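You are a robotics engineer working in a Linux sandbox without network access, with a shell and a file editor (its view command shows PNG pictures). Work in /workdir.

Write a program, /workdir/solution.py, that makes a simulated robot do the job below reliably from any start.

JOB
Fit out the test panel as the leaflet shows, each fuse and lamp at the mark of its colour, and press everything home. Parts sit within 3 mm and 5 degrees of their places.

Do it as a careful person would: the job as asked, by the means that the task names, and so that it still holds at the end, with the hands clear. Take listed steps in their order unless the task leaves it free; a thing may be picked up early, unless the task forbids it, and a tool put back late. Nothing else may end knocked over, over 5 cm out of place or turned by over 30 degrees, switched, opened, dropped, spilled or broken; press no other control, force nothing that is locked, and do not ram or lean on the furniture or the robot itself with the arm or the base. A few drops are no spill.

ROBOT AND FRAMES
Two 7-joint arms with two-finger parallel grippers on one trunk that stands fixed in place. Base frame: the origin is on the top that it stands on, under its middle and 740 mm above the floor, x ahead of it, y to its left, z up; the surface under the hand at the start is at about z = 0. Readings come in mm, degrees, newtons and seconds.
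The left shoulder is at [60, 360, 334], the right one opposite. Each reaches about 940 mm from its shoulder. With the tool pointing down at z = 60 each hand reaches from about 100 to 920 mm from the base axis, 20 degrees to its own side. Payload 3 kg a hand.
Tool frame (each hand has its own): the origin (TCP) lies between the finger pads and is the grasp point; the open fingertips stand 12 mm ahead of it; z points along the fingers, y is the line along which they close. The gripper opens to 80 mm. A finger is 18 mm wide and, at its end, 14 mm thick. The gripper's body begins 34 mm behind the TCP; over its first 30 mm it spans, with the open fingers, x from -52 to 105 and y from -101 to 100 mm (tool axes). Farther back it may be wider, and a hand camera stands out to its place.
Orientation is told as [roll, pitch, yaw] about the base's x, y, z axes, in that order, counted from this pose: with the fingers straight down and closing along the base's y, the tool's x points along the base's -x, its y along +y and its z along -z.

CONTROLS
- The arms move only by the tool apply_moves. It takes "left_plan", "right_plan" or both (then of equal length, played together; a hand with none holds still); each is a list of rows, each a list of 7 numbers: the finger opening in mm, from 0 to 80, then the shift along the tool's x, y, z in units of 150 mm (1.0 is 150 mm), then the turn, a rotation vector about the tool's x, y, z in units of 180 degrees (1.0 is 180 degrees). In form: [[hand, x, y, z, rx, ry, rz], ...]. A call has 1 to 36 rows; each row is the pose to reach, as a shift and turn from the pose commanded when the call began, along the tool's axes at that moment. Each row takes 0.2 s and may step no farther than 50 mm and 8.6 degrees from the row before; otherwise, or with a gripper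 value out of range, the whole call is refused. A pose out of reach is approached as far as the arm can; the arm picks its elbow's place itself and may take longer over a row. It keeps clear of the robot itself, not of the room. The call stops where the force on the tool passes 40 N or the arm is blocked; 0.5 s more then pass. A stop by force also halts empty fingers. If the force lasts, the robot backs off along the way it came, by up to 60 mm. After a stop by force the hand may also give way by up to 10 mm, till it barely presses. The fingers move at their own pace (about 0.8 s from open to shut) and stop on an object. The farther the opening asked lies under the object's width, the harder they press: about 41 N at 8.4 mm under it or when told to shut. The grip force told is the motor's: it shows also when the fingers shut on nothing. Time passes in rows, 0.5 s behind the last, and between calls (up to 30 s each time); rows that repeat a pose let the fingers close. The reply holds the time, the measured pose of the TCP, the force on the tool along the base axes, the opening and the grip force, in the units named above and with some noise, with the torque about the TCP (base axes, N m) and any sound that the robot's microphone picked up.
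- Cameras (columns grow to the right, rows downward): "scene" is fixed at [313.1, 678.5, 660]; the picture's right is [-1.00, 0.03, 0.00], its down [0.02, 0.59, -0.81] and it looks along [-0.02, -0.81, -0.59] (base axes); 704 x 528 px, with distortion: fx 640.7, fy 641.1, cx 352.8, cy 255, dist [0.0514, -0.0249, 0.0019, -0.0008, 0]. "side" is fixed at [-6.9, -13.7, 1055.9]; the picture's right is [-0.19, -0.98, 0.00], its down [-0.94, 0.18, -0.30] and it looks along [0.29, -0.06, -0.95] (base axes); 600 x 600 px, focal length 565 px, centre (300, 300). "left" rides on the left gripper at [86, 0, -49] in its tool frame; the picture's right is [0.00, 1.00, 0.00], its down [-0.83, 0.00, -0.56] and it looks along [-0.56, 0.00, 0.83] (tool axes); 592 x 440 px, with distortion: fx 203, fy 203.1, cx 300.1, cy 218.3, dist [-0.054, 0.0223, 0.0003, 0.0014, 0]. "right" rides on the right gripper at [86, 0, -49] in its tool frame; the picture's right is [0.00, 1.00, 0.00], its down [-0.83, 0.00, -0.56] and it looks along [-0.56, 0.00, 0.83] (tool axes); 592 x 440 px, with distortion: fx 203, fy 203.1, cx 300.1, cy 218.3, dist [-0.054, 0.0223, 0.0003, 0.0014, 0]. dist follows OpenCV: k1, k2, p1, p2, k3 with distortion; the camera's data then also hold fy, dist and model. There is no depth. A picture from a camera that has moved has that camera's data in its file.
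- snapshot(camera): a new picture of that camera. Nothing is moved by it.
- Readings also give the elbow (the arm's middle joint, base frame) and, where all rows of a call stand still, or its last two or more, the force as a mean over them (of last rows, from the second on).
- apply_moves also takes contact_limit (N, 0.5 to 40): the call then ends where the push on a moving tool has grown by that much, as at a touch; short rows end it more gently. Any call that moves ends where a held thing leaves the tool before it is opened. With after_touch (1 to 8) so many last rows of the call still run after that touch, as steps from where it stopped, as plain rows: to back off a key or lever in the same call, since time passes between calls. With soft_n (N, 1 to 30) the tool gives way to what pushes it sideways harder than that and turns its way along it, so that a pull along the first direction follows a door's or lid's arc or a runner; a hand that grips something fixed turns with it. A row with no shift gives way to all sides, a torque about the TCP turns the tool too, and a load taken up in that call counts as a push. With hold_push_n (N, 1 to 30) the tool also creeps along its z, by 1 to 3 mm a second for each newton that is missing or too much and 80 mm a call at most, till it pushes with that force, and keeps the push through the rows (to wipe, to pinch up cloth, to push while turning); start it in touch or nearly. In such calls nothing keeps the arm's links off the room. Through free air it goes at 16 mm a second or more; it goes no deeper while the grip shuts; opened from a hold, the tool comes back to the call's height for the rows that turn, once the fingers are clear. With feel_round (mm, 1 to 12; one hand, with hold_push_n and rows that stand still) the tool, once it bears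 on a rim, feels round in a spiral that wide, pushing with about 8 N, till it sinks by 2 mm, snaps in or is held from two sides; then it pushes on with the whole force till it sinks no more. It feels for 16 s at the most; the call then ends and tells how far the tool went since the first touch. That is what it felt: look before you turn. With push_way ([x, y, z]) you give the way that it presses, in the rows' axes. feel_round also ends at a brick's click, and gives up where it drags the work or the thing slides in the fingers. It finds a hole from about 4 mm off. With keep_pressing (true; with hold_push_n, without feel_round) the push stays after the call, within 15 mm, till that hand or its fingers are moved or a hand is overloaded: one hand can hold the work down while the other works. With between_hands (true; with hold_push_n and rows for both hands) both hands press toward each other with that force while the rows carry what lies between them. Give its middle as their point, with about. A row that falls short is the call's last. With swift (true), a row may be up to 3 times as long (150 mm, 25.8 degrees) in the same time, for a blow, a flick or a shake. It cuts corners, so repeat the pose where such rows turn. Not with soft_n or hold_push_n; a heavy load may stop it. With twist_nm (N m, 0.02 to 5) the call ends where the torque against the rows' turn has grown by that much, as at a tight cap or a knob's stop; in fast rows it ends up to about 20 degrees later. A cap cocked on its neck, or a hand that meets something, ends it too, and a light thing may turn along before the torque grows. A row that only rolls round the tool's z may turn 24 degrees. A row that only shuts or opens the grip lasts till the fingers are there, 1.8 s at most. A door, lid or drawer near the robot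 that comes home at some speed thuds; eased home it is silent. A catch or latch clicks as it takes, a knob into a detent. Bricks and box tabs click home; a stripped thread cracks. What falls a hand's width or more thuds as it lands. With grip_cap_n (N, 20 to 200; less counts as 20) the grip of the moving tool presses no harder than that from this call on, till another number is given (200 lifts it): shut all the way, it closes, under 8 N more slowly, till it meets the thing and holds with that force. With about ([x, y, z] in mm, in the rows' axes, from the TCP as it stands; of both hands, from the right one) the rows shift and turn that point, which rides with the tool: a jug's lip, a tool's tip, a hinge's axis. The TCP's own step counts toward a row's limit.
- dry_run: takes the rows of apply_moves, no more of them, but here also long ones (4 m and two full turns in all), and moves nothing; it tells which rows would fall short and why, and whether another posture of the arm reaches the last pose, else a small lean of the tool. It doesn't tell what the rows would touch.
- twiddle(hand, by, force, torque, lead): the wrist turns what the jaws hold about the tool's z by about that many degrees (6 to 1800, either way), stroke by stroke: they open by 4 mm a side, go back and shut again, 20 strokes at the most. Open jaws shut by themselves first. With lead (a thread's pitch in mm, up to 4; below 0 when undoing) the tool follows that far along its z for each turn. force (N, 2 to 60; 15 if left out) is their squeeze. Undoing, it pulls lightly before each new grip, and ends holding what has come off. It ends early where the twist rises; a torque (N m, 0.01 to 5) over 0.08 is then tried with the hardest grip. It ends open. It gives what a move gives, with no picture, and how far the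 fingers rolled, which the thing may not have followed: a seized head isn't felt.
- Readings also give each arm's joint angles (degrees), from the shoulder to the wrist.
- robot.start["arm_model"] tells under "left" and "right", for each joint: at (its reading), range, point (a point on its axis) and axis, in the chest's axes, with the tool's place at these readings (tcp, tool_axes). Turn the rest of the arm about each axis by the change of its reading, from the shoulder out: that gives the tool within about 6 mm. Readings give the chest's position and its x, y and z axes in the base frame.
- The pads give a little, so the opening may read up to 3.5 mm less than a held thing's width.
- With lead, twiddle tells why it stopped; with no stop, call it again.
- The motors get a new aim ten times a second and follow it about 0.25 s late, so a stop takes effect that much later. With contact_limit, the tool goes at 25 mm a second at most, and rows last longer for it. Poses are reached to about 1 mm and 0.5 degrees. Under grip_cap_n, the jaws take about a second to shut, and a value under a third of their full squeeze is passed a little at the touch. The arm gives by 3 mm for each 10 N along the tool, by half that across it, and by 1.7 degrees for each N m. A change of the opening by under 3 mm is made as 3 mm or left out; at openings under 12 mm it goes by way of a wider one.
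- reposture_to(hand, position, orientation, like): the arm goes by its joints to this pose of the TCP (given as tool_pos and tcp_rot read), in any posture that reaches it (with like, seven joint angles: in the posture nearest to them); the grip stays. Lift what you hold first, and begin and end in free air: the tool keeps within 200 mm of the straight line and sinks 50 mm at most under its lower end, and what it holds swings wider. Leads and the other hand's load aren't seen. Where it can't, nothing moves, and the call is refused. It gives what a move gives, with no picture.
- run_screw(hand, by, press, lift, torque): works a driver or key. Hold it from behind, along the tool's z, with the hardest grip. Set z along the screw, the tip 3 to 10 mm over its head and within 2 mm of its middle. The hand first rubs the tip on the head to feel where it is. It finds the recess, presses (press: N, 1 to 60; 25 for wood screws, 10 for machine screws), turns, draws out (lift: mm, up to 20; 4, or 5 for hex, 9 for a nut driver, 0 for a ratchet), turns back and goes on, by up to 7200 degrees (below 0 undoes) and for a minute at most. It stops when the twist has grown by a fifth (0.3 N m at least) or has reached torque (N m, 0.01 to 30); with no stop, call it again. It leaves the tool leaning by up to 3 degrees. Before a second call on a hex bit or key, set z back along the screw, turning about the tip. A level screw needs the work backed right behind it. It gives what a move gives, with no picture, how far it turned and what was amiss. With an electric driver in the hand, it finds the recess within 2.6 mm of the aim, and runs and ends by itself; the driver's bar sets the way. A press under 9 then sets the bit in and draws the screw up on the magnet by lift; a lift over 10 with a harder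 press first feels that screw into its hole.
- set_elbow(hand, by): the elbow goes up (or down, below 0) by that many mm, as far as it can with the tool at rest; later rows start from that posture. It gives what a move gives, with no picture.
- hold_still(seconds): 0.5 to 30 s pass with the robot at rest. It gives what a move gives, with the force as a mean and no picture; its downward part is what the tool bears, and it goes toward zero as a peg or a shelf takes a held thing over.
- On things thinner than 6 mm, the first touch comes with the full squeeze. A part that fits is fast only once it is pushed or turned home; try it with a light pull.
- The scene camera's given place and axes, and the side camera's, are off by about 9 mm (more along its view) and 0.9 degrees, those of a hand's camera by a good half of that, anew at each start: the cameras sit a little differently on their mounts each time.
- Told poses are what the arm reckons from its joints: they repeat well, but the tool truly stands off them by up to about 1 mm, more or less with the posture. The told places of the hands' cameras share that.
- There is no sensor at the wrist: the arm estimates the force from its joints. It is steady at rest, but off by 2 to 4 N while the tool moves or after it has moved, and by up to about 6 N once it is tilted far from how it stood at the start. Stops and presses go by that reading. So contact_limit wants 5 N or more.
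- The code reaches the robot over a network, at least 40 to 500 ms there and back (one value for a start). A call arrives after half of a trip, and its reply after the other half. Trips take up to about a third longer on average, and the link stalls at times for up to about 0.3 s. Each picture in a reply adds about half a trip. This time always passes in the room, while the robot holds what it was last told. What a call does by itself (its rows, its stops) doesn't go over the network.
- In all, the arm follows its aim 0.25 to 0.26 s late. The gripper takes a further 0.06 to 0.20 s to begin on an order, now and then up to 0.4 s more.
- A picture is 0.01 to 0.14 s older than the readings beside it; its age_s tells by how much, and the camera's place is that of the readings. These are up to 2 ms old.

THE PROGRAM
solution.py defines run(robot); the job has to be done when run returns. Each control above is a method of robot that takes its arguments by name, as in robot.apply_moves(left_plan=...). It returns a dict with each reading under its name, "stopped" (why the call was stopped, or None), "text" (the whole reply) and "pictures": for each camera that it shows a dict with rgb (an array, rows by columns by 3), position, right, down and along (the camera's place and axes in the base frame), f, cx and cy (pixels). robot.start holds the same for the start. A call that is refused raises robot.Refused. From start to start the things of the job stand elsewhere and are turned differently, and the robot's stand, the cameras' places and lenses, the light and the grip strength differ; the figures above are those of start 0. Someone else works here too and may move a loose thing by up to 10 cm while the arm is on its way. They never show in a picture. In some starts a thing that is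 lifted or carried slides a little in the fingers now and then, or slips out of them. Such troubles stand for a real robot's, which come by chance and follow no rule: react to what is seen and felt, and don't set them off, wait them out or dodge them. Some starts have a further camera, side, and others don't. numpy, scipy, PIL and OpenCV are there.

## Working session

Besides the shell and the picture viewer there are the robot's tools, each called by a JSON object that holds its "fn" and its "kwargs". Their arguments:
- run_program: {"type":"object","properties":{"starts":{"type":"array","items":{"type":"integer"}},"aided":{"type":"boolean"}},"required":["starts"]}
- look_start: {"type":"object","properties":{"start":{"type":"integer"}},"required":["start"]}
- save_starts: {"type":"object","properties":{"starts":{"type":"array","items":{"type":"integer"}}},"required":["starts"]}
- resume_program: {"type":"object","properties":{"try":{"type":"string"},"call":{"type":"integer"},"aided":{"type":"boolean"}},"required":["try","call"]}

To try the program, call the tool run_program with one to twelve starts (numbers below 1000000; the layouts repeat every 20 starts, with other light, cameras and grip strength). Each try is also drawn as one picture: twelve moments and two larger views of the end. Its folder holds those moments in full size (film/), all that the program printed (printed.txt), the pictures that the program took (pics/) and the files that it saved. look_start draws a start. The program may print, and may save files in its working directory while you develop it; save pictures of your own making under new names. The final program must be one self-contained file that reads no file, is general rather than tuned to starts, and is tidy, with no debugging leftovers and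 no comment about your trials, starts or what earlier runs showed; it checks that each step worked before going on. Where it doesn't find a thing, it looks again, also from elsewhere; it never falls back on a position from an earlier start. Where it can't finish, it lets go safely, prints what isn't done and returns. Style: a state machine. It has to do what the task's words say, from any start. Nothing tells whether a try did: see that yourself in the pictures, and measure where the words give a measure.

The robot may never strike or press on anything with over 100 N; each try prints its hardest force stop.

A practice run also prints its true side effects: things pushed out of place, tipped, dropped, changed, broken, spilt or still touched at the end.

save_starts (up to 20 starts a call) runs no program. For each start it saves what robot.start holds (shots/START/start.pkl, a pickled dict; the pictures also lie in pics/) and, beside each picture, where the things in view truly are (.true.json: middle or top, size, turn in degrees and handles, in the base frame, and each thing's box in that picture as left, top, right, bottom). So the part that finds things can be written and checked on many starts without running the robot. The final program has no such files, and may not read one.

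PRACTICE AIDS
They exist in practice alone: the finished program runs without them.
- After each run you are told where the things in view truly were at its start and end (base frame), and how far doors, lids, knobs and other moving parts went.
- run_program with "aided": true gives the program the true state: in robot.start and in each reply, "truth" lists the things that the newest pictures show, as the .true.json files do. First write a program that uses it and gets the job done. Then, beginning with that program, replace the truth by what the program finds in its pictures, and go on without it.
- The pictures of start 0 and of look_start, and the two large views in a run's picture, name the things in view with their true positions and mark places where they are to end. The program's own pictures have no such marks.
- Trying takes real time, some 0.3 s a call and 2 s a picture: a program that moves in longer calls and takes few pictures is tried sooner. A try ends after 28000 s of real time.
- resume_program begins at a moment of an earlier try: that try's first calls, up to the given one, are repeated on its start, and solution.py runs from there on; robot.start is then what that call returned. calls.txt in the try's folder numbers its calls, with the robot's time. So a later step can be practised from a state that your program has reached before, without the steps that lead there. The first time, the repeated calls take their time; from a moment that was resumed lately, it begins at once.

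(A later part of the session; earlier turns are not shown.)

```bash
cd /workdir && ls -la . src dev && wc -l src/*.py solution.py && cat src/a_geom.py src/b_models.py
```

```text
.:
total 92
drwxr-xr-x  8 agent agent  4096 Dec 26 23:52 .
drwxr-xr-x 22 root  root   4096 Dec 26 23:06 ..
drwxr-xr-x  2 agent agent  4096 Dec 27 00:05 dev
drwxr-xr-x  2 agent agent  4096 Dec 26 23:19 pics
drwxr-xr-x 23 agent agent  4096 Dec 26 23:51 runs
drwxr-xr-x 22 agent agent  4096 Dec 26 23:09 shots
-rw-r--r--  1 agent agent 59746 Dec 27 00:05 solution.py
drwxr-xr-x  2 agent agent  4096 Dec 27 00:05 src
drwxr-xr-x  3 agent agent  4096 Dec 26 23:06 start0

dev:
total 36044
drwxr-xr-x 2 agent agent     4096 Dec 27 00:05 .
drwxr-xr-x 8 agent agent     4096 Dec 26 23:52 ..
-rw-r--r-- 1 agent agent     4045 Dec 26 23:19 ba.py
-rw-r--r-- 1 agent agent     2534 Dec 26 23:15 base.py
-rw-r--r-- 1 agent agent     2252 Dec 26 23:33 base2.py
-rwxr-xr-x 1 agent agent      285 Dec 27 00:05 build.sh
-rw-r--r-- 1 agent agent 36761811 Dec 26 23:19 cal0.pkl
-rw-r--r-- 1 agent agent    18983 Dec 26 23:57 cal10.pkl
-rw-r--r-- 1 agent agent      846 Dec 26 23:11 e1.py
-rw-r--r-- 1 agent agent     2306 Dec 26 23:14 e2.py
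-rw-r--r-- 1 agent agent     1053 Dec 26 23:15 e3.py
-rw-r--r-- 1 agent agent     1614 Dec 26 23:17 e4.py
-rw-r--r-- 1 agent agent     2280 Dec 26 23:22 e5.py
-rw-r--r-- 1 agent agent     3045 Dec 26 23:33 e6.py
-rw-r--r-- 1 agent agent     3117 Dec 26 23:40 e7.py
-rw-r--r-- 1 agent agent      757 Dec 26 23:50 e8.py
-rw-r--r-- 1 agent agent     4151 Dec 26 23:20 ef.py
-rw-r--r-- 1 agent agent     3801 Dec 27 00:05 harness.py
-rw-r--r-- 1 agent agent      943 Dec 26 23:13 k2.py
-rw-r--r-- 1 agent agent     1795 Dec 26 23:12 kin.py
-rw-r--r-- 1 agent agent     2170 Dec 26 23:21 m1.py
-rw-r--r-- 1 agent agent     2131 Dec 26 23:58 t.py
-rw-r--r-- 1 agent agent      462 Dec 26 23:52 t1.py
-rw-r--r-- 1 agent agent     1825 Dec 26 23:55 t2.py
-rw-r--r-- 1 agent agent     1927 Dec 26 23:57 t3.py
-rw-r--r-- 1 agent agent     3221 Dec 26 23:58 t4.py
-rw-r--r-- 1 agent agent     1542 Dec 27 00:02 t5.py
-rw-r--r-- 1 agent agent      701 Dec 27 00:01 t6.py
-rw-r--r-- 1 agent agent      351 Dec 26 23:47 v1.py
-rw-r--r-- 1 agent agent      632 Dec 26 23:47 v2.py
-rw-r--r-- 1 agent agent     1312 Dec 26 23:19 vt.py

src:
total 72
drwxr-xr-x 2 agent agent  4096 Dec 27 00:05 .
drwxr-xr-x 8 agent agent  4096 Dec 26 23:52 ..
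-rw-r--r-- 1 agent agent  5403 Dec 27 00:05 a_geom.py
-rw-r--r-- 1 agent agent  6495 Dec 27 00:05 b_models.py
-rw-r--r-- 1 agent agent 10395 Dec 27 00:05 c_view.py
-rw-r--r-- 1 agent agent  7635 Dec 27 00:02 d_find.py
-rw-r--r-- 1 agent agent  5751 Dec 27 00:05 e_arm.py
-rw-r--r-- 1 agent agent 20266 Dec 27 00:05 f_job.py
   152 src/a_geom.py
   121 src/b_models.py
   221 src/c_view.py
   151 src/d_find.py
   128 src/e_arm.py
   460 src/f_job.py
  1297 solution.py
  2530 total
"""Fits out the test panel: fuses, covers, lamps, capacitors, knob and relays, in the leaflet's order.

Lengths are in mm, angles in degrees, forces in N. Poses are 4 x 4 matrices in the base frame.
"""
from dataclasses import dataclass
from enum import Enum, auto
from functools import cached_property, lru_cache
from itertools import permutations, product

import cv2
import numpy as np
from scipy.optimize import least_squares
from scipy.spatial import ConvexHull
from scipy.spatial.transform import Rotation

inv, norm = np.linalg.inv, np.linalg.norm
DOWN = np.diag([-1.0, 1.0, -1.0, 1.0])


# ---------------------------------------------------------------- poses

def frame(at=(0, 0, 0), yaw=0, pitch=0, roll=0):
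    pose = np.eye(4)
    pose[:3, :3] = Rotation.from_euler('xyz', [roll, pitch, yaw], degrees=True).as_matrix()
    pose[:3, 3] = at
    return pose


def tool_frame(at, yaw=0, pitch=0, roll=0):
    """A pose of the tool; with all angles zero the fingers point straight down."""
    return frame(at, yaw, pitch, roll) @ DOWN


def tool_angles(pose):
    """Yaw, pitch and roll of a pose of the tool."""
    m = pose @ DOWN
    return np.degrees([np.arctan2(m[1, 0], m[0, 0]), -np.arcsin(np.clip(m[2, 0], -1, 1)), np.arctan2(m[2, 1], m[2, 2])])


def tool_path(start, end, count):
    """So many poses on the straight way to `end`; the hand turns by way of its front."""
    first, last = (np.r_[pose[:3, 3], tool_angles(pose)] for pose in (start, end))
    return [tool_frame(stop[:3], *stop[3:]) for stop in np.linspace(first, last, count + 1)[1:]]


def shifted(pose, x=0, y=0, z=0):
    moved = pose.copy()
    moved[:3, 3] += (x, y, z)
    return moved


def nudged(pose, change, pivot):
    """The pose shifted by change[:3] and turned by the rotation vector change[3:], both in the pivot's frame."""
    step = np.eye(4)
    step[:3, :3] = cv2.Rodrigues(np.radians(change[3:]))[0]
    step[:3, 3] = change[:3]
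    return pivot @ step @ inv(pivot) @ pose


def placed(pose, points):
    return np.asarray(points, float) @ pose[:3, :3].T + pose[:3, 3]


def turn_between(a, b):
    return Rotation.from_matrix(a[:3, :3].T @ b[:3, :3]).as_rotvec(degrees=True)


def tilt_of(pose):
    return np.degrees(np.arccos(np.clip(pose[2, 2], -1, 1)))


def wrapped(angle, period=360):
    return (angle + period / 2) % period - period / 2


def heading(direction):
    return np.degrees(np.arctan2(direction[1], direction[0]))


# ---------------------------------------------------------------- shapes

class Solid:
    """A convex piece spanned by rings of points; `rims` are rings that show as edges inside its outline."""

    def __init__(self, rings, colour=None, rims=(), traced=True):
        self.rings, self.colour, self.rims, self.traced = np.array(rings, float), colour, rims, traced
        self.points = self.rings.reshape(-1, 3)
        self.middle = self.points.mean(0)
        self.radius = norm(self.points - self.middle, axis=1).max()
        flat = len(rings) == 1
        self.planes = None if flat else np.unique(ConvexHull(self.points).equations.round(4), axis=0)

    def moved(self, pose):
        return Solid(placed(pose, self.rings), self.colour, self.rims, self.traced)


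def lathe(x, y, profile, **looks):
    """An upright round solid from (height, radius) pairs; a single pair gives a flat disc."""
    a = np.linspace(0, 2 * np.pi, 28, endpoint=False)
    return Solid([np.c_[x + r * np.cos(a), y + r * np.sin(a), z + 0 * a] for z, r in profile], **looks)


def block(x, y, profile, corner=0.0, **looks):
    """An upright box from (height, length, width) triples, its corners cut off by `corner`."""
    sx, sy = np.repeat([1, -1, -1, 1], 2), np.repeat([1, 1, -1, -1], 2)
    cut = corner * np.array([0, 1, 1, 0, 0, 1, 1, 0])
    return Solid([np.c_[x + sx * (a / 2 - cut), y + sy * (b / 2 - corner + cut), z + 0 * cut]
                  for z, a, b in profile], **looks)


def drum(x, y, low, high, radius, **looks):
    return lathe(x, y, [(low, radius), (high, radius)], **looks)


def box(x, y, low, high, length, width, **looks):
    return block(x, y, [(low, length, width), (high, length, width)], **looks)


@dataclass(eq=False)
class Body:
    solids: list
    pose: np.ndarray

    @property
    def middle(self):
        return placed(self.pose, self.solids[0].middle)

    @property
    def points(self):
        return placed(self.pose, np.vstack([solid.points for solid in self.solids]))


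def hidden(points, eye, body, margin):
    """Which of the points are covered by the body, grown by the margin, as seen from the eye."""
    back = inv(body.pose)
    eye = placed(back, eye)
    sight = placed(back, points) - eye
    length = norm(sight, axis=1)
    sight /= length[:, None]
    covered = np.zeros(len(points), bool)
    for solid in body.solids:
        if solid.planes is None:
            continue
        centre = solid.middle - eye
        near = np.flatnonzero(centre @ centre - (sight @ centre) ** 2 < (solid.radius + 3) ** 2)
        if len(near):
            slope = sight[near] @ solid.planes[:, :3].T + 1e-12
            cross = (margin - solid.planes[:, :3] @ eye - solid.planes[:, 3]) / slope
            enter = np.where(slope < 0, cross, -np.inf).max(1)
            leave = np.where(slope > 0, cross, np.inf).min(1)
            covered[near] |= (enter < leave) & (enter < length[near]) & (enter > 0)
    return covered


@lru_cache
def hand_solids(opening):
    """The fingers and the gripper's body in the tool frame."""
    solids = [box(0, 0, -90, -34, 42, 202), box(-36, 0, -100, -37, 32, 44), box(80, 0, -75, -34, 50, 50),
              box(0, 0, -220, -100, 110, 110, corner=30)]
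    for side in (-1, 1):
        def section(z, inner, outer, width):
            return [(x * width / 2, side * (opening / 2 + y), z) for x in (-1, 1) for y in (inner, outer)]
        solids += [Solid([section(12, 0, 13.5, 18), section(-8, 0, 16, 18)]),
                   Solid([section(-6, 5, 16, 20), section(-34, 22, 36, 22)])]
    return solids


@lru_cache
def hand_points(opening):
    """Points all over the hand's surface."""
    points = []
    for solid in hand_solids(opening):
        corners = solid.points[ConvexHull(solid.points).simplices]
        for a, b, c in corners:
            u, v = np.meshgrid(*(np.linspace(0, 1, int(norm(side) / 5) + 2) for side in (b - a, c - a)))
            inside = u + v < 1.001
            points.append(a + np.outer(u[inside], b - a) + np.outer(v[inside], c - a))
    points = np.vstack(points)
    return points[np.unique((points / 2.5).round(), axis=0, return_index=True)[1]]


COLOURS = ('red', 'yellow', 'blue')
COLUMNS = (122, 64, 6)
MARK_X, FUSE_X, LAMP_X, CAN_X, RELAY_X = 20, -40, 58, 58, -62
ROWS = (-58, -122)
KNOB_AT = (-2, -90)
BOARD_TOP, PANEL_TOP = 12, 36
BOARD = box(45, 0, -PANEL_TOP, BOARD_TOP - PANEL_TOP, 310, 780, traced=False)


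def panel_solids(marks):
    """The bare panel on its board, with marks of these colours. Its origin is the middle of its top."""
    solids = [block(0, 0, [(-1.4, 190, 310)]), box(0, 0, BOARD_TOP - PANEL_TOP, -2, 196, 316, traced=False), BOARD]
    solids += [lathe(x, y, [(0.8, 3.5)]) for x, y in product((-87, 87), (-147, 147))]
    for y, colour in zip(COLUMNS, marks):
        solids += [block(MARK_X, y, [(0.6, 24.3, 24.3)], colour=colour),
                   block(FUSE_X, y, [(9.2, 66, 27)], corner=1),
                   box(FUSE_X, y, 0, 9.2, 66, 27, colour='white', traced=False),
                   lathe(LAMP_X, y, [(13.9, 7.7)]), drum(LAMP_X, y, 0, 13.9, 13.3, traced=False)]
        solids += [box(FUSE_X + x, y, 9, 24, 15, 19, colour='yellow', traced=False) for x in (-23, 23)]
    for y, outer, inner in zip(ROWS, (21.5, 17), (18.1, 13.5)):
        solids += [lathe(CAN_X, y, [(15.4, outer)]), lathe(CAN_X, y, [(15.4, inner)]),
                   drum(CAN_X, y, 0, 15.4, outer, traced=False),
                   block(RELAY_X, y, [(12, 38, 32)], corner=1),
                   box(RELAY_X, y, 0, 12, 38, 32, colour='white', traced=False)]
        solids += [lathe(RELAY_X + x, y + side, [(12, 2.25)]) for x, side in ((10, 0), (-8, 8), (-8, -8))]
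    return solids + [lathe(*KNOB_AT, [(5.8, 11.8)]), drum(*KNOB_AT, 0, 20, 4.5, traced=False)]


@dataclass(eq=False)
class Kind:
    """A kind of part. Its frame stands at its foot, z up; the first solid is the one it is known by."""
    name: str
    solids: list
    period: int             # it looks alike after a turn of so much about z; 0 if it is round
    widths: dict            # its width between the fingers, by the tool's turn against it
    grips: tuple            # heights of the grasp point over its foot, best first
    seated: float           # height of its foot over the panel when it is home
    entry: float            # how far above home it can first touch its socket
    push: float
    clicks: bool = True
    holder: tuple = ()      # what it is laid out in, in its own frame
    raised: float = 0       # how far that holds its foot off the board
    fallen: tuple = ()      # (pitch, roll) in which it may lie after a fall

    @property
    def stances(self):
        """The poses in which it can rest on a level floor, upright first."""
        poses = [frame(pitch=pitch, roll=roll) for pitch, roll in [(0, 0), *self.fallen]]
        return [shifted(pose, z=-Body(self.solids, pose).points[:, 2].min()) for pose in poses]


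ROUND = range(-180, 180, 15)


def fuse_kind(colour):
    caps = [lathe(0, 0, [(end * 15.5, 7), (end * 24.5, 7), (end * 25.3, 6.2)], rims=[0]) for end in (-1, 1)]
    solids = [solid.moved(frame((0, 0, 7), pitch=90)) for solid in [drum(0, 0, -15.5, 15.5, 6.6, colour=colour)] + caps]
    cradle = [box(x, 0, -5, 7, 8, 22, traced=False) for x in (-20, 20)]
    return Kind(f'{colour} fuse', solids, 180, {0: 13, 180: 13}, (12, 15), 13, 12, 22, holder=cradle, raised=5)


def lamp_kind(colour):
    solids = [lathe(0, 0, [(14.1, 10.8), (29.4, 10.8), (34, 9.3), (37, 7), (38.5, 3)], colour=colour),
              drum(0, 0, 0, 14, 7)]
    return Kind(f'{colour} lamp', solids, 0, dict.fromkeys(ROUND, 21), (31, 27), 1, 14, 20,
                holder=[box(0, 0, 0, 14, 30, 66, traced=False)], fallen=[(90, 0)])


def can_kind(name, radius, height):
    solids = [lathe(0, 0, [(0, radius), (height - 0.8, radius), (height, radius - 0.8)], colour='dark'),
              lathe(0, 0, [(height + 1, radius - 1.6)], colour='dark'),
              box(0, 0, height, height + 9, 6, 15, traced=False)]
    return Kind(name, solids, 0, dict.fromkeys(ROUND, 2 * radius), (height - 12, height - 7), 0, 16, 20,
                clicks=False, fallen=[(90, 0)])


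FUSES = {colour: fuse_kind(colour) for colour in COLOURS}
LAMPS = {colour: lamp_kind(colour) for colour in COLOURS}
BIG_CAN, SMALL_CAN = can_kind('big capacitor', 17.2, 61.2), can_kind('small capacitor', 12.9, 49.6)
COVER = Kind('fuse cover',
             [block(0, 0, [(0, 72.6, 34), (33, 72.6, 34), (34.5, 69.6, 31)], corner=1.5, colour='white'),
              block(0, 0, [(34.5, 40, 14.5), (40.7, 40, 14.5), (41.7, 38, 12.5)], corner=1)],
             180, {0: 34, 180: 34, 90: 72.6, -90: 72.6}, (32, 25, 18), 0, 29, 24, fallen=[(0, 90)])
KNOB = Kind('knob', [lathe(0, 0, [(11, 14.5), (13.1, 15.9), (21.3, 15.9), (25.9, 11.6)], colour='red'),
                     drum(0, 0, 0, 11, 8)],
            0, dict.fromkeys(ROUND, 31), (20, 25, 16), 10, 11, 22, fallen=[(70, 0), (180, 0)])
RELAY = Kind('relay',
             [block(0, 0, [(16.5, 33, 27), (52.3, 33, 27), (53.1, 31.4, 25.4)], corner=0.8, colour='orange'),
              block(-11, 0, [(53.9, 5.9, 13.7)], colour='white'), box(0, 0, 12, 16.5, 34, 28),
              box(1, 0, 0, 12, 22, 20, traced=False)],
             360, {0: 27, 180: 27, 90: 33, -90: 33}, (36, 43), 2, 11, 25,
             holder=[box(0, 0, -1, 12, 44, 38, traced=False)], raised=1, fallen=[(90, 0), (-90, 0), (0, 90), (0, -90)])
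```

```bash
cd /workdir && cat src/c_view.py src/d_find.py
```

```text
# ---------------------------------------------------------------- pictures

def camera_frame(picture):
    pose = np.eye(4)
    axes = np.column_stack([picture['right'], picture['down'], picture['along']])
    pose[:3, :3] = Rotation.from_matrix(axes).as_matrix()
    pose[:3, 3] = picture['position']
    return pose


def sample(image, pixels):
    """Bilinear values of an image at a 2-D array of pixel positions."""
    return cv2.remap(image, pixels.astype(np.float32), None, cv2.INTER_LINEAR, borderMode=cv2.BORDER_REPLICATE)


def colour_map(rgb, white, colour):
    def ramp(value, zero, one):
        return np.clip((value - zero) / (one - zero), 0, 1)

    red, green, blue = np.moveaxis(np.log(rgb / white + 0.04), -1, 0)
    redness, yellowness = red - green, green - blue
    light = green - np.median(green)
    if colour == 'red':
        match = ramp(redness - 0.6 * yellowness, 0.3, 0.6)
    elif colour == 'orange':
        match = ramp(redness, 0.3, 0.45) * ramp(yellowness, 0.28, 0.45)
    elif colour == 'yellow':
        match = ramp(yellowness, 0.42, 0.7) * ramp(redness, 0.45, 0.33)
    elif colour == 'blue':
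        match = ramp(redness + yellowness, 0.05, -0.4)
    elif colour == 'white':
        match = ramp(redness + yellowness, 0.34, 0.2) * ramp(light, -0.35, 0.05)
    else:
        match = ramp(light + 2.5 * yellowness, 0.85, -0.1) * ramp(np.abs(redness - 0.15), 0.4, 0.25)
    return match.astype(np.float32)


@dataclass
class Camera:
    """What is known of a hand camera: its told seat on the tool, the error of that, and its colour cast."""
    seat: np.ndarray
    error: np.ndarray
    white: np.ndarray


class View:
    """A picture of a hand camera."""

    def __init__(self, picture, camera, opening):
        self.camera = camera
        self.rgb = cv2.GaussianBlur(picture['rgb'].astype(np.float32), (0, 0), 0.6)
        self.size = np.array(self.rgb.shape[1::-1])
        self.focal = np.array([picture['f'], picture.get('fy', picture['f'])])
        self.centre = np.array([picture['cx'], picture['cy']])
        self.dist = np.array(picture.get('dist', np.zeros(5)), float)
        self.told = camera_frame(picture)
        self.tool = self.told @ inv(camera.seat)
        self.hand = Body(hand_solids(round(opening)), self.tool)
        self.maps = {}

    @property
    def pose(self):
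        return self.told @ self.camera.error

    def lens(self, points):
        """Pixels of points given in the camera's own frame."""
        x, y = np.moveaxis(points[..., :2] / np.maximum(points[..., 2:], 1), -1, 0).clip(-2.5, 2.5)
        k1, k2, p1, p2, k3 = self.dist
        r = x * x + y * y
        bend = 1 + r * (k1 + r * (k2 + r * k3))
        return np.stack([x * bend + 2 * p1 * x * y + p2 * (r + 2 * x * x),
                         y * bend + p1 * (r + 2 * y * y) + 2 * p2 * x * y], -1) * self.focal + self.centre

    def project(self, points):
        return self.lens(placed(inv(self.pose), points))

    def ground(self, pixels, height):
        """Where the lines of sight through the pixels meet a level plane."""
        flat = (np.reshape(pixels, (-1, 1, 2)) - self.centre) / self.focal
        flat = cv2.undistortPoints(flat, np.eye(3), self.dist).reshape(-1, 2)
        rays = np.c_[flat, np.ones(len(flat))] @ self.pose[:3, :3].T
        eye = self.pose[:3, 3]
        return eye + rays * ((height - eye[2]) / np.minimum(rays[:, 2:], -0.05))

    def shows(self, points, others=()):
        """Which of the points lie in the picture, covered neither by the hand nor by the other bodies."""
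        pixels = self.project(points)
        seen = ((pixels > 6) & (pixels < self.size - 6)).all(1)
        for body, margin in [(self.hand, 1.5)] + [(other, 0.7) for other in others]:
            seen &= ~hidden(points, self.pose[:3, 3], body, margin)
        return seen

    @cached_property
    def free(self):
        """A map that is 1 where the hand is not in the way."""
        columns, rows = np.meshgrid(*(np.arange(1.5, n, 4) for n in self.size))
        points = self.ground(np.stack([columns, rows], -1), self.pose[2, 3] - 300)
        free = ~hidden(points, self.pose[:3, 3], self.hand, 2).reshape(rows.shape)
        return cv2.resize(free.astype(np.float32), tuple(self.size))

    def likeness(self, colour, known=()):
        """A map, from 0 to 1, of how well each pixel matches a colour, leaving out known things of that colour."""
        if colour not in self.maps:
            self.maps[colour] = colour_map(self.rgb, self.camera.white, colour) * self.free
        match = self.maps[colour].copy()
        for body in known:
            for solid in body.solids:
                seen = placed(inv(self.pose) @ body.pose, solid.points)
                if solid.colour == colour and seen[:, 2].min() > 20:
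                    cv2.fillConvexPoly(match, cv2.convexHull(self.lens(seen).round().astype(np.int32)), 0)
        return match


@dataclass
class Outline:
    """Points on a body's visible edges, in its own frame, with their outward normals in the picture."""
    points: np.ndarray
    normals: np.ndarray
    solid: np.ndarray

    def only(self, keep):
        return Outline(self.points[keep], self.normals[keep], self.solid[keep])


def outline(view, body, others=(), gap=2.5):
    to_camera = inv(view.pose) @ body.pose
    starts, ends, owner = [], [], []
    for index, solid in enumerate(body.solids):
        if not solid.traced:
            continue
        seen = placed(to_camera, solid.points)
        flat = (seen[:, :2] / np.maximum(seen[:, 2:], 1)).astype(np.float32)
        count = solid.rings.shape[1]
        loops = [cv2.convexHull(flat, returnPoints=False).ravel()]
        for rim in solid.rims:
            first = rim % len(solid.rings) * count
            ring = np.arange(first, first + count)
            loops.append(ring if cv2.contourArea(flat[ring], True) > 0 else ring[::-1])
        for a, b in sorted({pair for loop in loops for pair in zip(loop, np.roll(loop, -1))}):
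            starts.append(solid.points[a])
            ends.append(solid.points[b])
            owner.append(index)
    starts, steps = np.array(starts), np.array(ends) - starts
    lengths = norm(view.lens(placed(to_camera, starts + steps)) - view.lens(placed(to_camera, starts)), axis=1)
    lengths = lengths.clip(1e-6, 600)
    marks = np.arange(gap / 2, lengths.sum(), gap)
    edge = np.searchsorted(np.cumsum(lengths), marks).clip(0, len(lengths) - 1)
    points = starts[edge] + steps[edge] * (1 - (np.cumsum(lengths)[edge] - marks) / lengths[edge])[:, None]
    along = view.lens(placed(to_camera, points + 0.01 * steps[edge])) - view.lens(placed(to_camera, points))
    normals = along[:, ::-1] * (1, -1) / (norm(along, axis=1, keepdims=True) + 1e-12)
    world = placed(body.pose, points)
    keep = view.shows(world, others) & ~hidden(world, view.pose[:3, 3], body, -0.25)
    return Outline(points, normals, np.array(owner)[edge]).only(keep)


def find_edges(view, pixels, normals, reach):
    """The offset along each normal to the nearest clear edge, and a weight from 0 to 1 for its contrast."""
    offsets = np.arange(-reach - 1.25, reach + 1.26, 0.25)
    profile = sample(view.rgb, pixels[:, None] + normals[:, None] * offsets[:, None])
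    profile *= 6 / np.sqrt(profile.mean((1, 2), keepdims=True) + 20)
    slope = cv2.GaussianBlur(norm(profile[:, 6:] - profile[:, :-6], axis=2), (9, 1), 1.5)
    offsets = offsets[3:-3]
    left, peak, right = slope[:, :-2], slope[:, 1:-1], slope[:, 2:]
    merit = peak * ((peak >= left) & (peak >= right)) * np.exp(-0.5 * (offsets[1:-1] / reach) ** 2)
    rows, best = np.arange(len(pixels)), merit.argmax(1)
    left, peak, right = left[rows, best], peak[rows, best], right[rows, best]
    fine = 0.125 * np.clip((left - right) / (left - 2 * peak + right - 1e-9), -1, 1)
    return offsets[best + 1] + fine, np.clip((peak - 2) / 10, 0, 1) * (merit[rows, best] > 0)


def fit_edges(traces, to_camera, spread, reaches):
    """Parameters, near zero within `spread`, that lay outlines on the edges in their pictures.

    `traces` pairs views with outlines; to_camera(parameters, view) carries an outline into a camera's frame.
    Also returns the share of the outline that ends up on an edge.
    """
    traces = [(view, line) for view, line in traces if len(line.points)]
    spread = np.array(spread, float)
    values = np.zeros(len(spread))
    total = sum(len(line.points) for _, line in traces)
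    if total < 12:
        return values, 0.0
    noise = 0.3 * np.sqrt(total / (25 * len(traces)) + 1)

    def pixels(scaled):
        return [view.lens(placed(to_camera(scaled * spread, view), line.points)) for view, line in traces]

    normals = np.vstack([line.normals for _, line in traces])
    for reach in reaches:
        now = pixels(values)
        found = [find_edges(view, at, line.normals, reach) for (view, line), at in zip(traces, now)]
        offset, weight = np.hstack(found)
        goal = (np.vstack(now) * normals).sum(1) + offset

        def misses(scaled):
            return (np.vstack(pixels(scaled)) * normals).sum(1) - goal

        def residuals(scaled):
            miss, soft = misses(scaled), reach / 4
            return np.r_[np.sign(miss) * soft * np.sqrt(np.log1p((miss / soft) ** 2)) * weight / noise, scaled]

        values = least_squares(residuals, values, max_nfev=6, x_scale='jac').x
    return values * spread, float(np.mean(np.minimum(2 * weight, 1) * (np.abs(misses(values)) < 0.7)))


def fit_pose(views, body, spread, others=(), reaches=(3, 2, 1.5), pivot=None, within=np.inf):
    """The body with its pose refined against the pictures, and the share of its outline that they bear out.

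    `spread` tells how far it may be off: shifts along and turns about the axes of the pivot (by default the base
    axes at its middle). Only edges `within` that distance of the pivot count.
    """
    pivot = frame(body.middle) if pivot is None else pivot
    traces = []
    for view in views:
        line = outline(view, body, others)
        traces.append((view, line.only(norm(placed(body.pose, line.points) - pivot[:3, 3], axis=1) < within)))
    backs = {view: inv(view.pose) for view in views}
    change, support = fit_edges(traces, lambda x, view: backs[view] @ nudged(body.pose, x, pivot), spread, reaches)
    return Body(body.solids, nudged(body.pose, change, pivot)), support


# ---------------------------------------------------------------- finding things

class Contrast:
    """Scores a pose of a part by how much better its colours fit just inside its outline than just outside."""

    def __init__(self, solids, views, known):
        self.views = views
        self.colours = np.array([solid.colour or '' for solid in solids])
        self.maps = {(view, colour): view.likeness(colour, known)
                     for view in views for colour in set(self.colours) - {''}}

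    def nearest(self, point, count=3):
        ranges = {view: norm(view.pose[:3, 3] - point) for view in self.views if view.shows(point[None])[0]}
        return [view for view in sorted(ranges, key=ranges.get)[:count] if ranges[view] < 1.5 * min(ranges.values())]

    def __call__(self, body, views, others=(), shifts=np.zeros((1, 3)), depth=1.8):
        total, count = np.zeros(len(shifts)), 0
        for view in views:
            line = outline(view, body, others, gap=3)
            for colour in set(self.colours[line.solid]) - {''}:
                part = line.only(self.colours[line.solid] == colour)
                pixels = view.project(placed(body.pose, part.points) + shifts[:, None])
                match, out = self.maps[view, colour], depth * part.normals
                total += (sample(match, pixels - out) - sample(match, pixels + out)).sum(1)
                count += len(part.points)
        return total / (count + 3)


def likely_spots(contrast, spots, blur):
    """Of a grid of points, those where the part's colour stands out in the pictures, at most one in each tile."""
    match, seen = np.zeros((2, *spots.shape[:2]), np.float32)
    for view in contrast.views:
        pixels = view.project(spots)
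        weight = sample(view.free, pixels) * ((pixels > 0) & (pixels < view.size)).all(-1)
        weight *= (200 / norm(spots - view.pose[:3, 3], axis=-1)) ** 3
        match += weight * sample(contrast.maps[view, contrast.colours[0]], pixels)
        seen += weight
    match /= seen + 0.02
    merit = cv2.GaussianBlur(match, (0, 0), blur) - cv2.GaussianBlur(match, (0, 0), 5 * blur)
    found = []
    while len(found) < 30 and merit.max() > 0.12:
        best = spots[np.unravel_index(merit.argmax(), merit.shape)]
        found.append(best)
        merit[np.abs(spots - best)[..., :2].max(-1) < 16] = 0
    return found


def find_part(kind, views, stances, area, floor, known):
    """Sightings (score, body) of a part of this kind, best first.

    `stances` are the poses in which it may rest on a level floor, floor(points) gives that floor's height, and
    `area` is the lowest and highest (x, y) to search. From more than one picture its height and tilt are found too.
    """
    contrast = Contrast(kind.solids, views, known)
    step = 3
    grid = np.stack(np.meshgrid(*(np.arange(low, high, step) for low, high in zip(*area)), 0.0), -1)[:, :, 0]
    grid[..., 2] = floor(grid)
    around = np.arange(-12, 12.1, 2)
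    rough = []
    for stance in stances:
        middle = placed(stance, kind.solids[0].middle)
        upright = stance[2, 2] > 0.99
        for spot in likely_spots(contrast, grid + (0, 0, middle[2]), kind.solids[0].radius / 5 / step):
            near = contrast.nearest(spot)
            shifts = np.array(list(product(around, around, (-6, 0, 6, 12) if len(near) > 1 else (0,))))
            for yaw in range(0, (kind.period or 1) if upright else 360, 15):
                body = Body(kind.solids, frame(spot, yaw) @ shifted(stance, *-middle))
                scores = contrast(body, near, shifts=shifts, depth=2.5)
                body.pose = shifted(body.pose, *shifts[scores.argmax()])
                rough.append((scores.max(), body, near))
    rough.sort(key=lambda entry: -entry[0])
    sightings, tried = [], []
    for score, body, near in rough:
        if score < 0.5 * rough[0][0] or len(tried) == 12:
            break
        if any(norm(body.middle - other.middle) < 14 and norm(turn_between(body.pose, other.pose)) < 50
               for other in tried):
            continue
        tried.append(body)
        free = len(near) > 1
        spread = (4, 4, 5 if free else 0.01, 2 if free else 0.01, 2 if free else 0.01, 8)
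        for reaches in ((3, 2), (2, 1.5)):
            body, support = fit_pose(near, body, spread, known, reaches)
        sightings.append((float(contrast(body, near, known)[0] + support) / 2, body))
    return sorted(sightings, key=lambda entry: -entry[0])


def marks_in(view):
    """For each colour, the pixels at the middles of the patches that could be a mark of the panel."""
    found = {}
    for colour in COLOURS:
        _, _, stats, middles = cv2.connectedComponentsWithStats((view.likeness(colour) > 0.5).astype(np.uint8))
        found[colour] = []
        for size, middle in zip(stats[1:, cv2.CC_STAT_AREA], middles[1:]):
            here, right, below = view.ground(middle + [(0, 0), (1, 0), (0, 1)], PANEL_TOP)
            if 350 < size * norm(np.cross(right - here, below - here)) < 900:
                found[colour].append(here)
    return found


def find_panel(views):
    """The panel and the colours of its marks, from three colour patches in a row; None if there are none."""
    best, best_support = None, 0.5
    for view in views:
        found = marks_in(view)
        for marks in permutations(COLOURS):
            for first, second, third in product(*(found[colour] for colour in marks)):
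                if abs(norm(first - third) - (COLUMNS[0] - COLUMNS[2])) > 10 or norm(first + third - 2 * second) > 10:
                    continue
                pose = frame(second, heading(first - third) - 90) @ frame((-MARK_X, -COLUMNS[1], 0))
                panel = Body(panel_solids(marks), pose)
                for reaches, within in (((4, 3), 80), ((4, 3), 140), ((3, 2, 1.5), np.inf)):
                    panel, support = fit_pose([view], panel, (8, 8, 8, 1, 1, 2), (), reaches, frame(second), within)
                if support > best_support:
                    best, best_support = (panel, marks), support
    return best


def calibrate(camera, views, panel):
    """Finds the error of a camera's seat, and its white, from pictures of the panel taken at different angles.

    Returns the panel as this camera places it, and how well the pictures agree with that.
    """
    spread = np.array([5, 5, 5, 1, 1, 1, 8, 8, 1, 0.1, 0.1, 2])
    corners = np.array(list(product((-60, 60), (-120, 120), (0,))))

    def to_camera(x, view):
        return inv(view.told @ nudged(camera.error, x[:6], camera.error)) @ nudged(panel.pose, x[6:], panel.pose)

    def adopt(x):
        camera.error = nudged(camera.error, x[:6], camera.error)
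        return Body(panel.solids, nudged(panel.pose, x[6:], panel.pose))

    seen = {view: view.project(placed(found[0].pose, corners)) for view in views if (found := find_panel([view]))}
    if len(seen) < 3:
        return panel, 0.0

    def misses(x):
        return np.hstack([(view.lens(placed(to_camera(x, view), corners)) - seen[view]).ravel() for view in seen]
                         + [x / spread])

    panel = adopt(least_squares(misses, 0 * spread, loss='soft_l1').x)
    change, support = fit_edges([(view, outline(view, panel, gap=4)) for view in views], to_camera, spread,
                                (3, 2, 1.5, 1.5))
    panel = adopt(change)
    porcelain = placed(panel.pose, [(FUSE_X, y, 9) for y in COLUMNS])
    whites = [sample(view.rgb, view.project(porcelain)[None])[0][view.shows(porcelain)] for view in views]
    camera.white = np.median(np.vstack(whites + [camera.white]), axis=0)
    return panel, support
```

```bash
cd /workdir && cat src/e_arm.py
```

```text
# ---------------------------------------------------------------- moving

class Relief:
    """The heights of known things, as a map with one cell a millimetre."""
    CORNER, SIZE = np.array([-100, -900]), np.array([1000, 1800])

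    def __init__(self, bodies):
        self.maps = {0: np.zeros(self.SIZE, np.float32)}
        pieces = [placed(body.pose, solid.points) for body in bodies for solid in body.solids]
        for points in sorted(pieces, key=lambda points: points[:, 2].max()):
            cells = (points[:, :2] - self.CORNER).round().astype(np.int32)
            cv2.fillConvexPoly(self.maps[0], cv2.convexHull(cells[:, ::-1].copy()), float(points[:, 2].max()))

    def under(self, points, margin=0):
        """The greatest height within the margin of each point."""
        if margin not in self.maps:
            self.maps[margin] = cv2.dilate(self.maps[0], np.ones((2 * margin + 1,) * 2, np.uint8))
        cells = (points[..., :2] - self.CORNER).round().astype(int).clip(0, self.SIZE - 1)
        return self.maps[margin][cells[..., 0], cells[..., 1]]

    def gap(self, points, margin):
        return (points[:, 2] - self.under(points, margin)).min()


class Arm:
    def __init__(self, robot, side):
        self.robot, self.side = robot, side
        self.sign = 1 if side == 'left' else -1
        self.shoulder = np.array([60, 360 * self.sign])
        self.clicks = 0
        self.read(robot.start)
        self.asked = min(self.opening, 80)
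        picture = robot.start['pictures'][side]
        self.camera = Camera(inv(self.pose) @ camera_frame(picture), np.eye(4), np.ones(3))

    def read(self, reply):
        self.pose = tool_frame(reply[f'{self.side}_tool_pos'], *reply[f'{self.side}_tcp_rot'][::-1])
        self.opening = reply[f'{self.side}_opening']
        self.stopped = bool(reply['stopped'])
        self.clicks += sum(line.startswith('heard') and 'snap' in line for line in reply['text'].splitlines())

    def rows(self, poses):
        back = inv(self.pose)
        rows = [[self.asked, *(back @ pose)[:3, 3] / 150, *turn_between(self.pose, pose) / 180] for pose in poses]
        return {f'{self.side}_plan': np.array(rows, float).tolist()}

    def play(self, poses, **options):
        self.read(self.robot.apply_moves(**self.rows(poses), **options))

    def move(self, target, step=40, **options):
        """Goes straight to a pose; tells whether it got there."""
        turn = np.abs(tool_angles(target) - tool_angles(self.pose)).sum()
        path = tool_path(self.pose, target, int(max(norm((target - self.pose)[:3, 3]) / step, turn / 7.5)) + 1)
        for leg in np.array_split(np.array(path), len(path) // 22 + 1):
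            self.play([*leg, leg[-1]], **options)
            if self.stopped or norm((leg[-1] - self.pose)[:3, 3]) > 6:
                return False
        return norm(turn_between(self.pose, target)) < 3

    def feel(self, target, step=5, limit=8):
        """As move, but it stops at a touch."""
        return self.move(target, step, contact_limit=limit)

    def rise(self, height):
        return self.move(shifted(self.pose, z=height), step=15)

    def set_fingers(self, opening):
        self.asked = min(opening, 80)
        self.play([self.pose] * 3)

    def push_down(self, force, rows, **options):
        self.play([self.pose] * rows, hold_push_n=force, push_way=(-self.pose[2, :3]).tolist(), **options)

    def reaches(self, poses):
        return 'every row is in reach' in self.robot.dry_run(**self.rows(poses))['text']

    def look(self):
        return View(self.robot.snapshot(camera=self.side)['pictures'][self.side], self.camera, self.opening)

    def lookout(self, x, y, z=240):
        return tool_frame((x, self.sign * y, z), pitch=25)


@dataclass
class Plan:
    """How a part is to be moved: by which arm, held how, and to which pose."""
    arm: Arm
    grip: np.ndarray        # the tool in the part's frame
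    width: float
    goal: np.ndarray
    key: tuple


SPARE_AT_PICK, SPARE_AT_PLACE = 14, 8


def pose_cost(arm, tool, opening, relief):
    """How awkward a pose of the hand is; infinite if it is out of the question."""
    yaw, pitch, roll = tool_angles(tool)
    if abs(yaw) > 125 or not -42 < pitch < 58 or abs(roll) > 20:
        return np.inf
    points = placed(tool, hand_points(round(min(opening, 80))))
    tight = next((cost for margin, room, cost in ((6, 4, 0), (3, 2.5, 12), (2, 1, 40))
                  if relief.gap(points, margin) > room), np.inf)
    folded = max(0, 330 - norm(placed(tool, (0, 0, -300))[:2] - arm.shoulder))
    return tight + folded + 0.5 * abs(pitch - 15) + 0.2 * abs(yaw) + abs(roll)


def plans_for(arm, kind, body, goals, relief):
    """Ways to take a part to any of the goals, given as (cost, pose), from the handiest on."""
    itself = Relief([body])
    options = []
    for (turn, width), (rank, height), pitch in product(kind.widths.items(), enumerate(kind.grips), range(-40, 91, 5)):
        grip = tool_frame((0, 0, height), turn, pitch)
        tool = body.pose @ grip
        cost = 15 * rank + pose_cost(arm, tool, width + SPARE_AT_PICK, relief)
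        if cost == np.inf or itself.gap(placed(tool, hand_points(round(min(width + SPARE_AT_PICK, 80)))), 1) < 0:
            continue
        options.append((cost, grip, width, (turn, height, pitch)))
    ranked = []
    for cost, grip, width, key in sorted(options, key=lambda option: option[0])[:120]:
        for index, (extra, goal) in enumerate(goals):
            total = cost + extra + pose_cost(arm, goal @ grip, width + SPARE_AT_PLACE, relief)
            if total < np.inf:
                ranked.append((total, Plan(arm, grip, width, goal, (arm.side, *key))))
    return sorted(ranked, key=lambda entry: entry[0])
```

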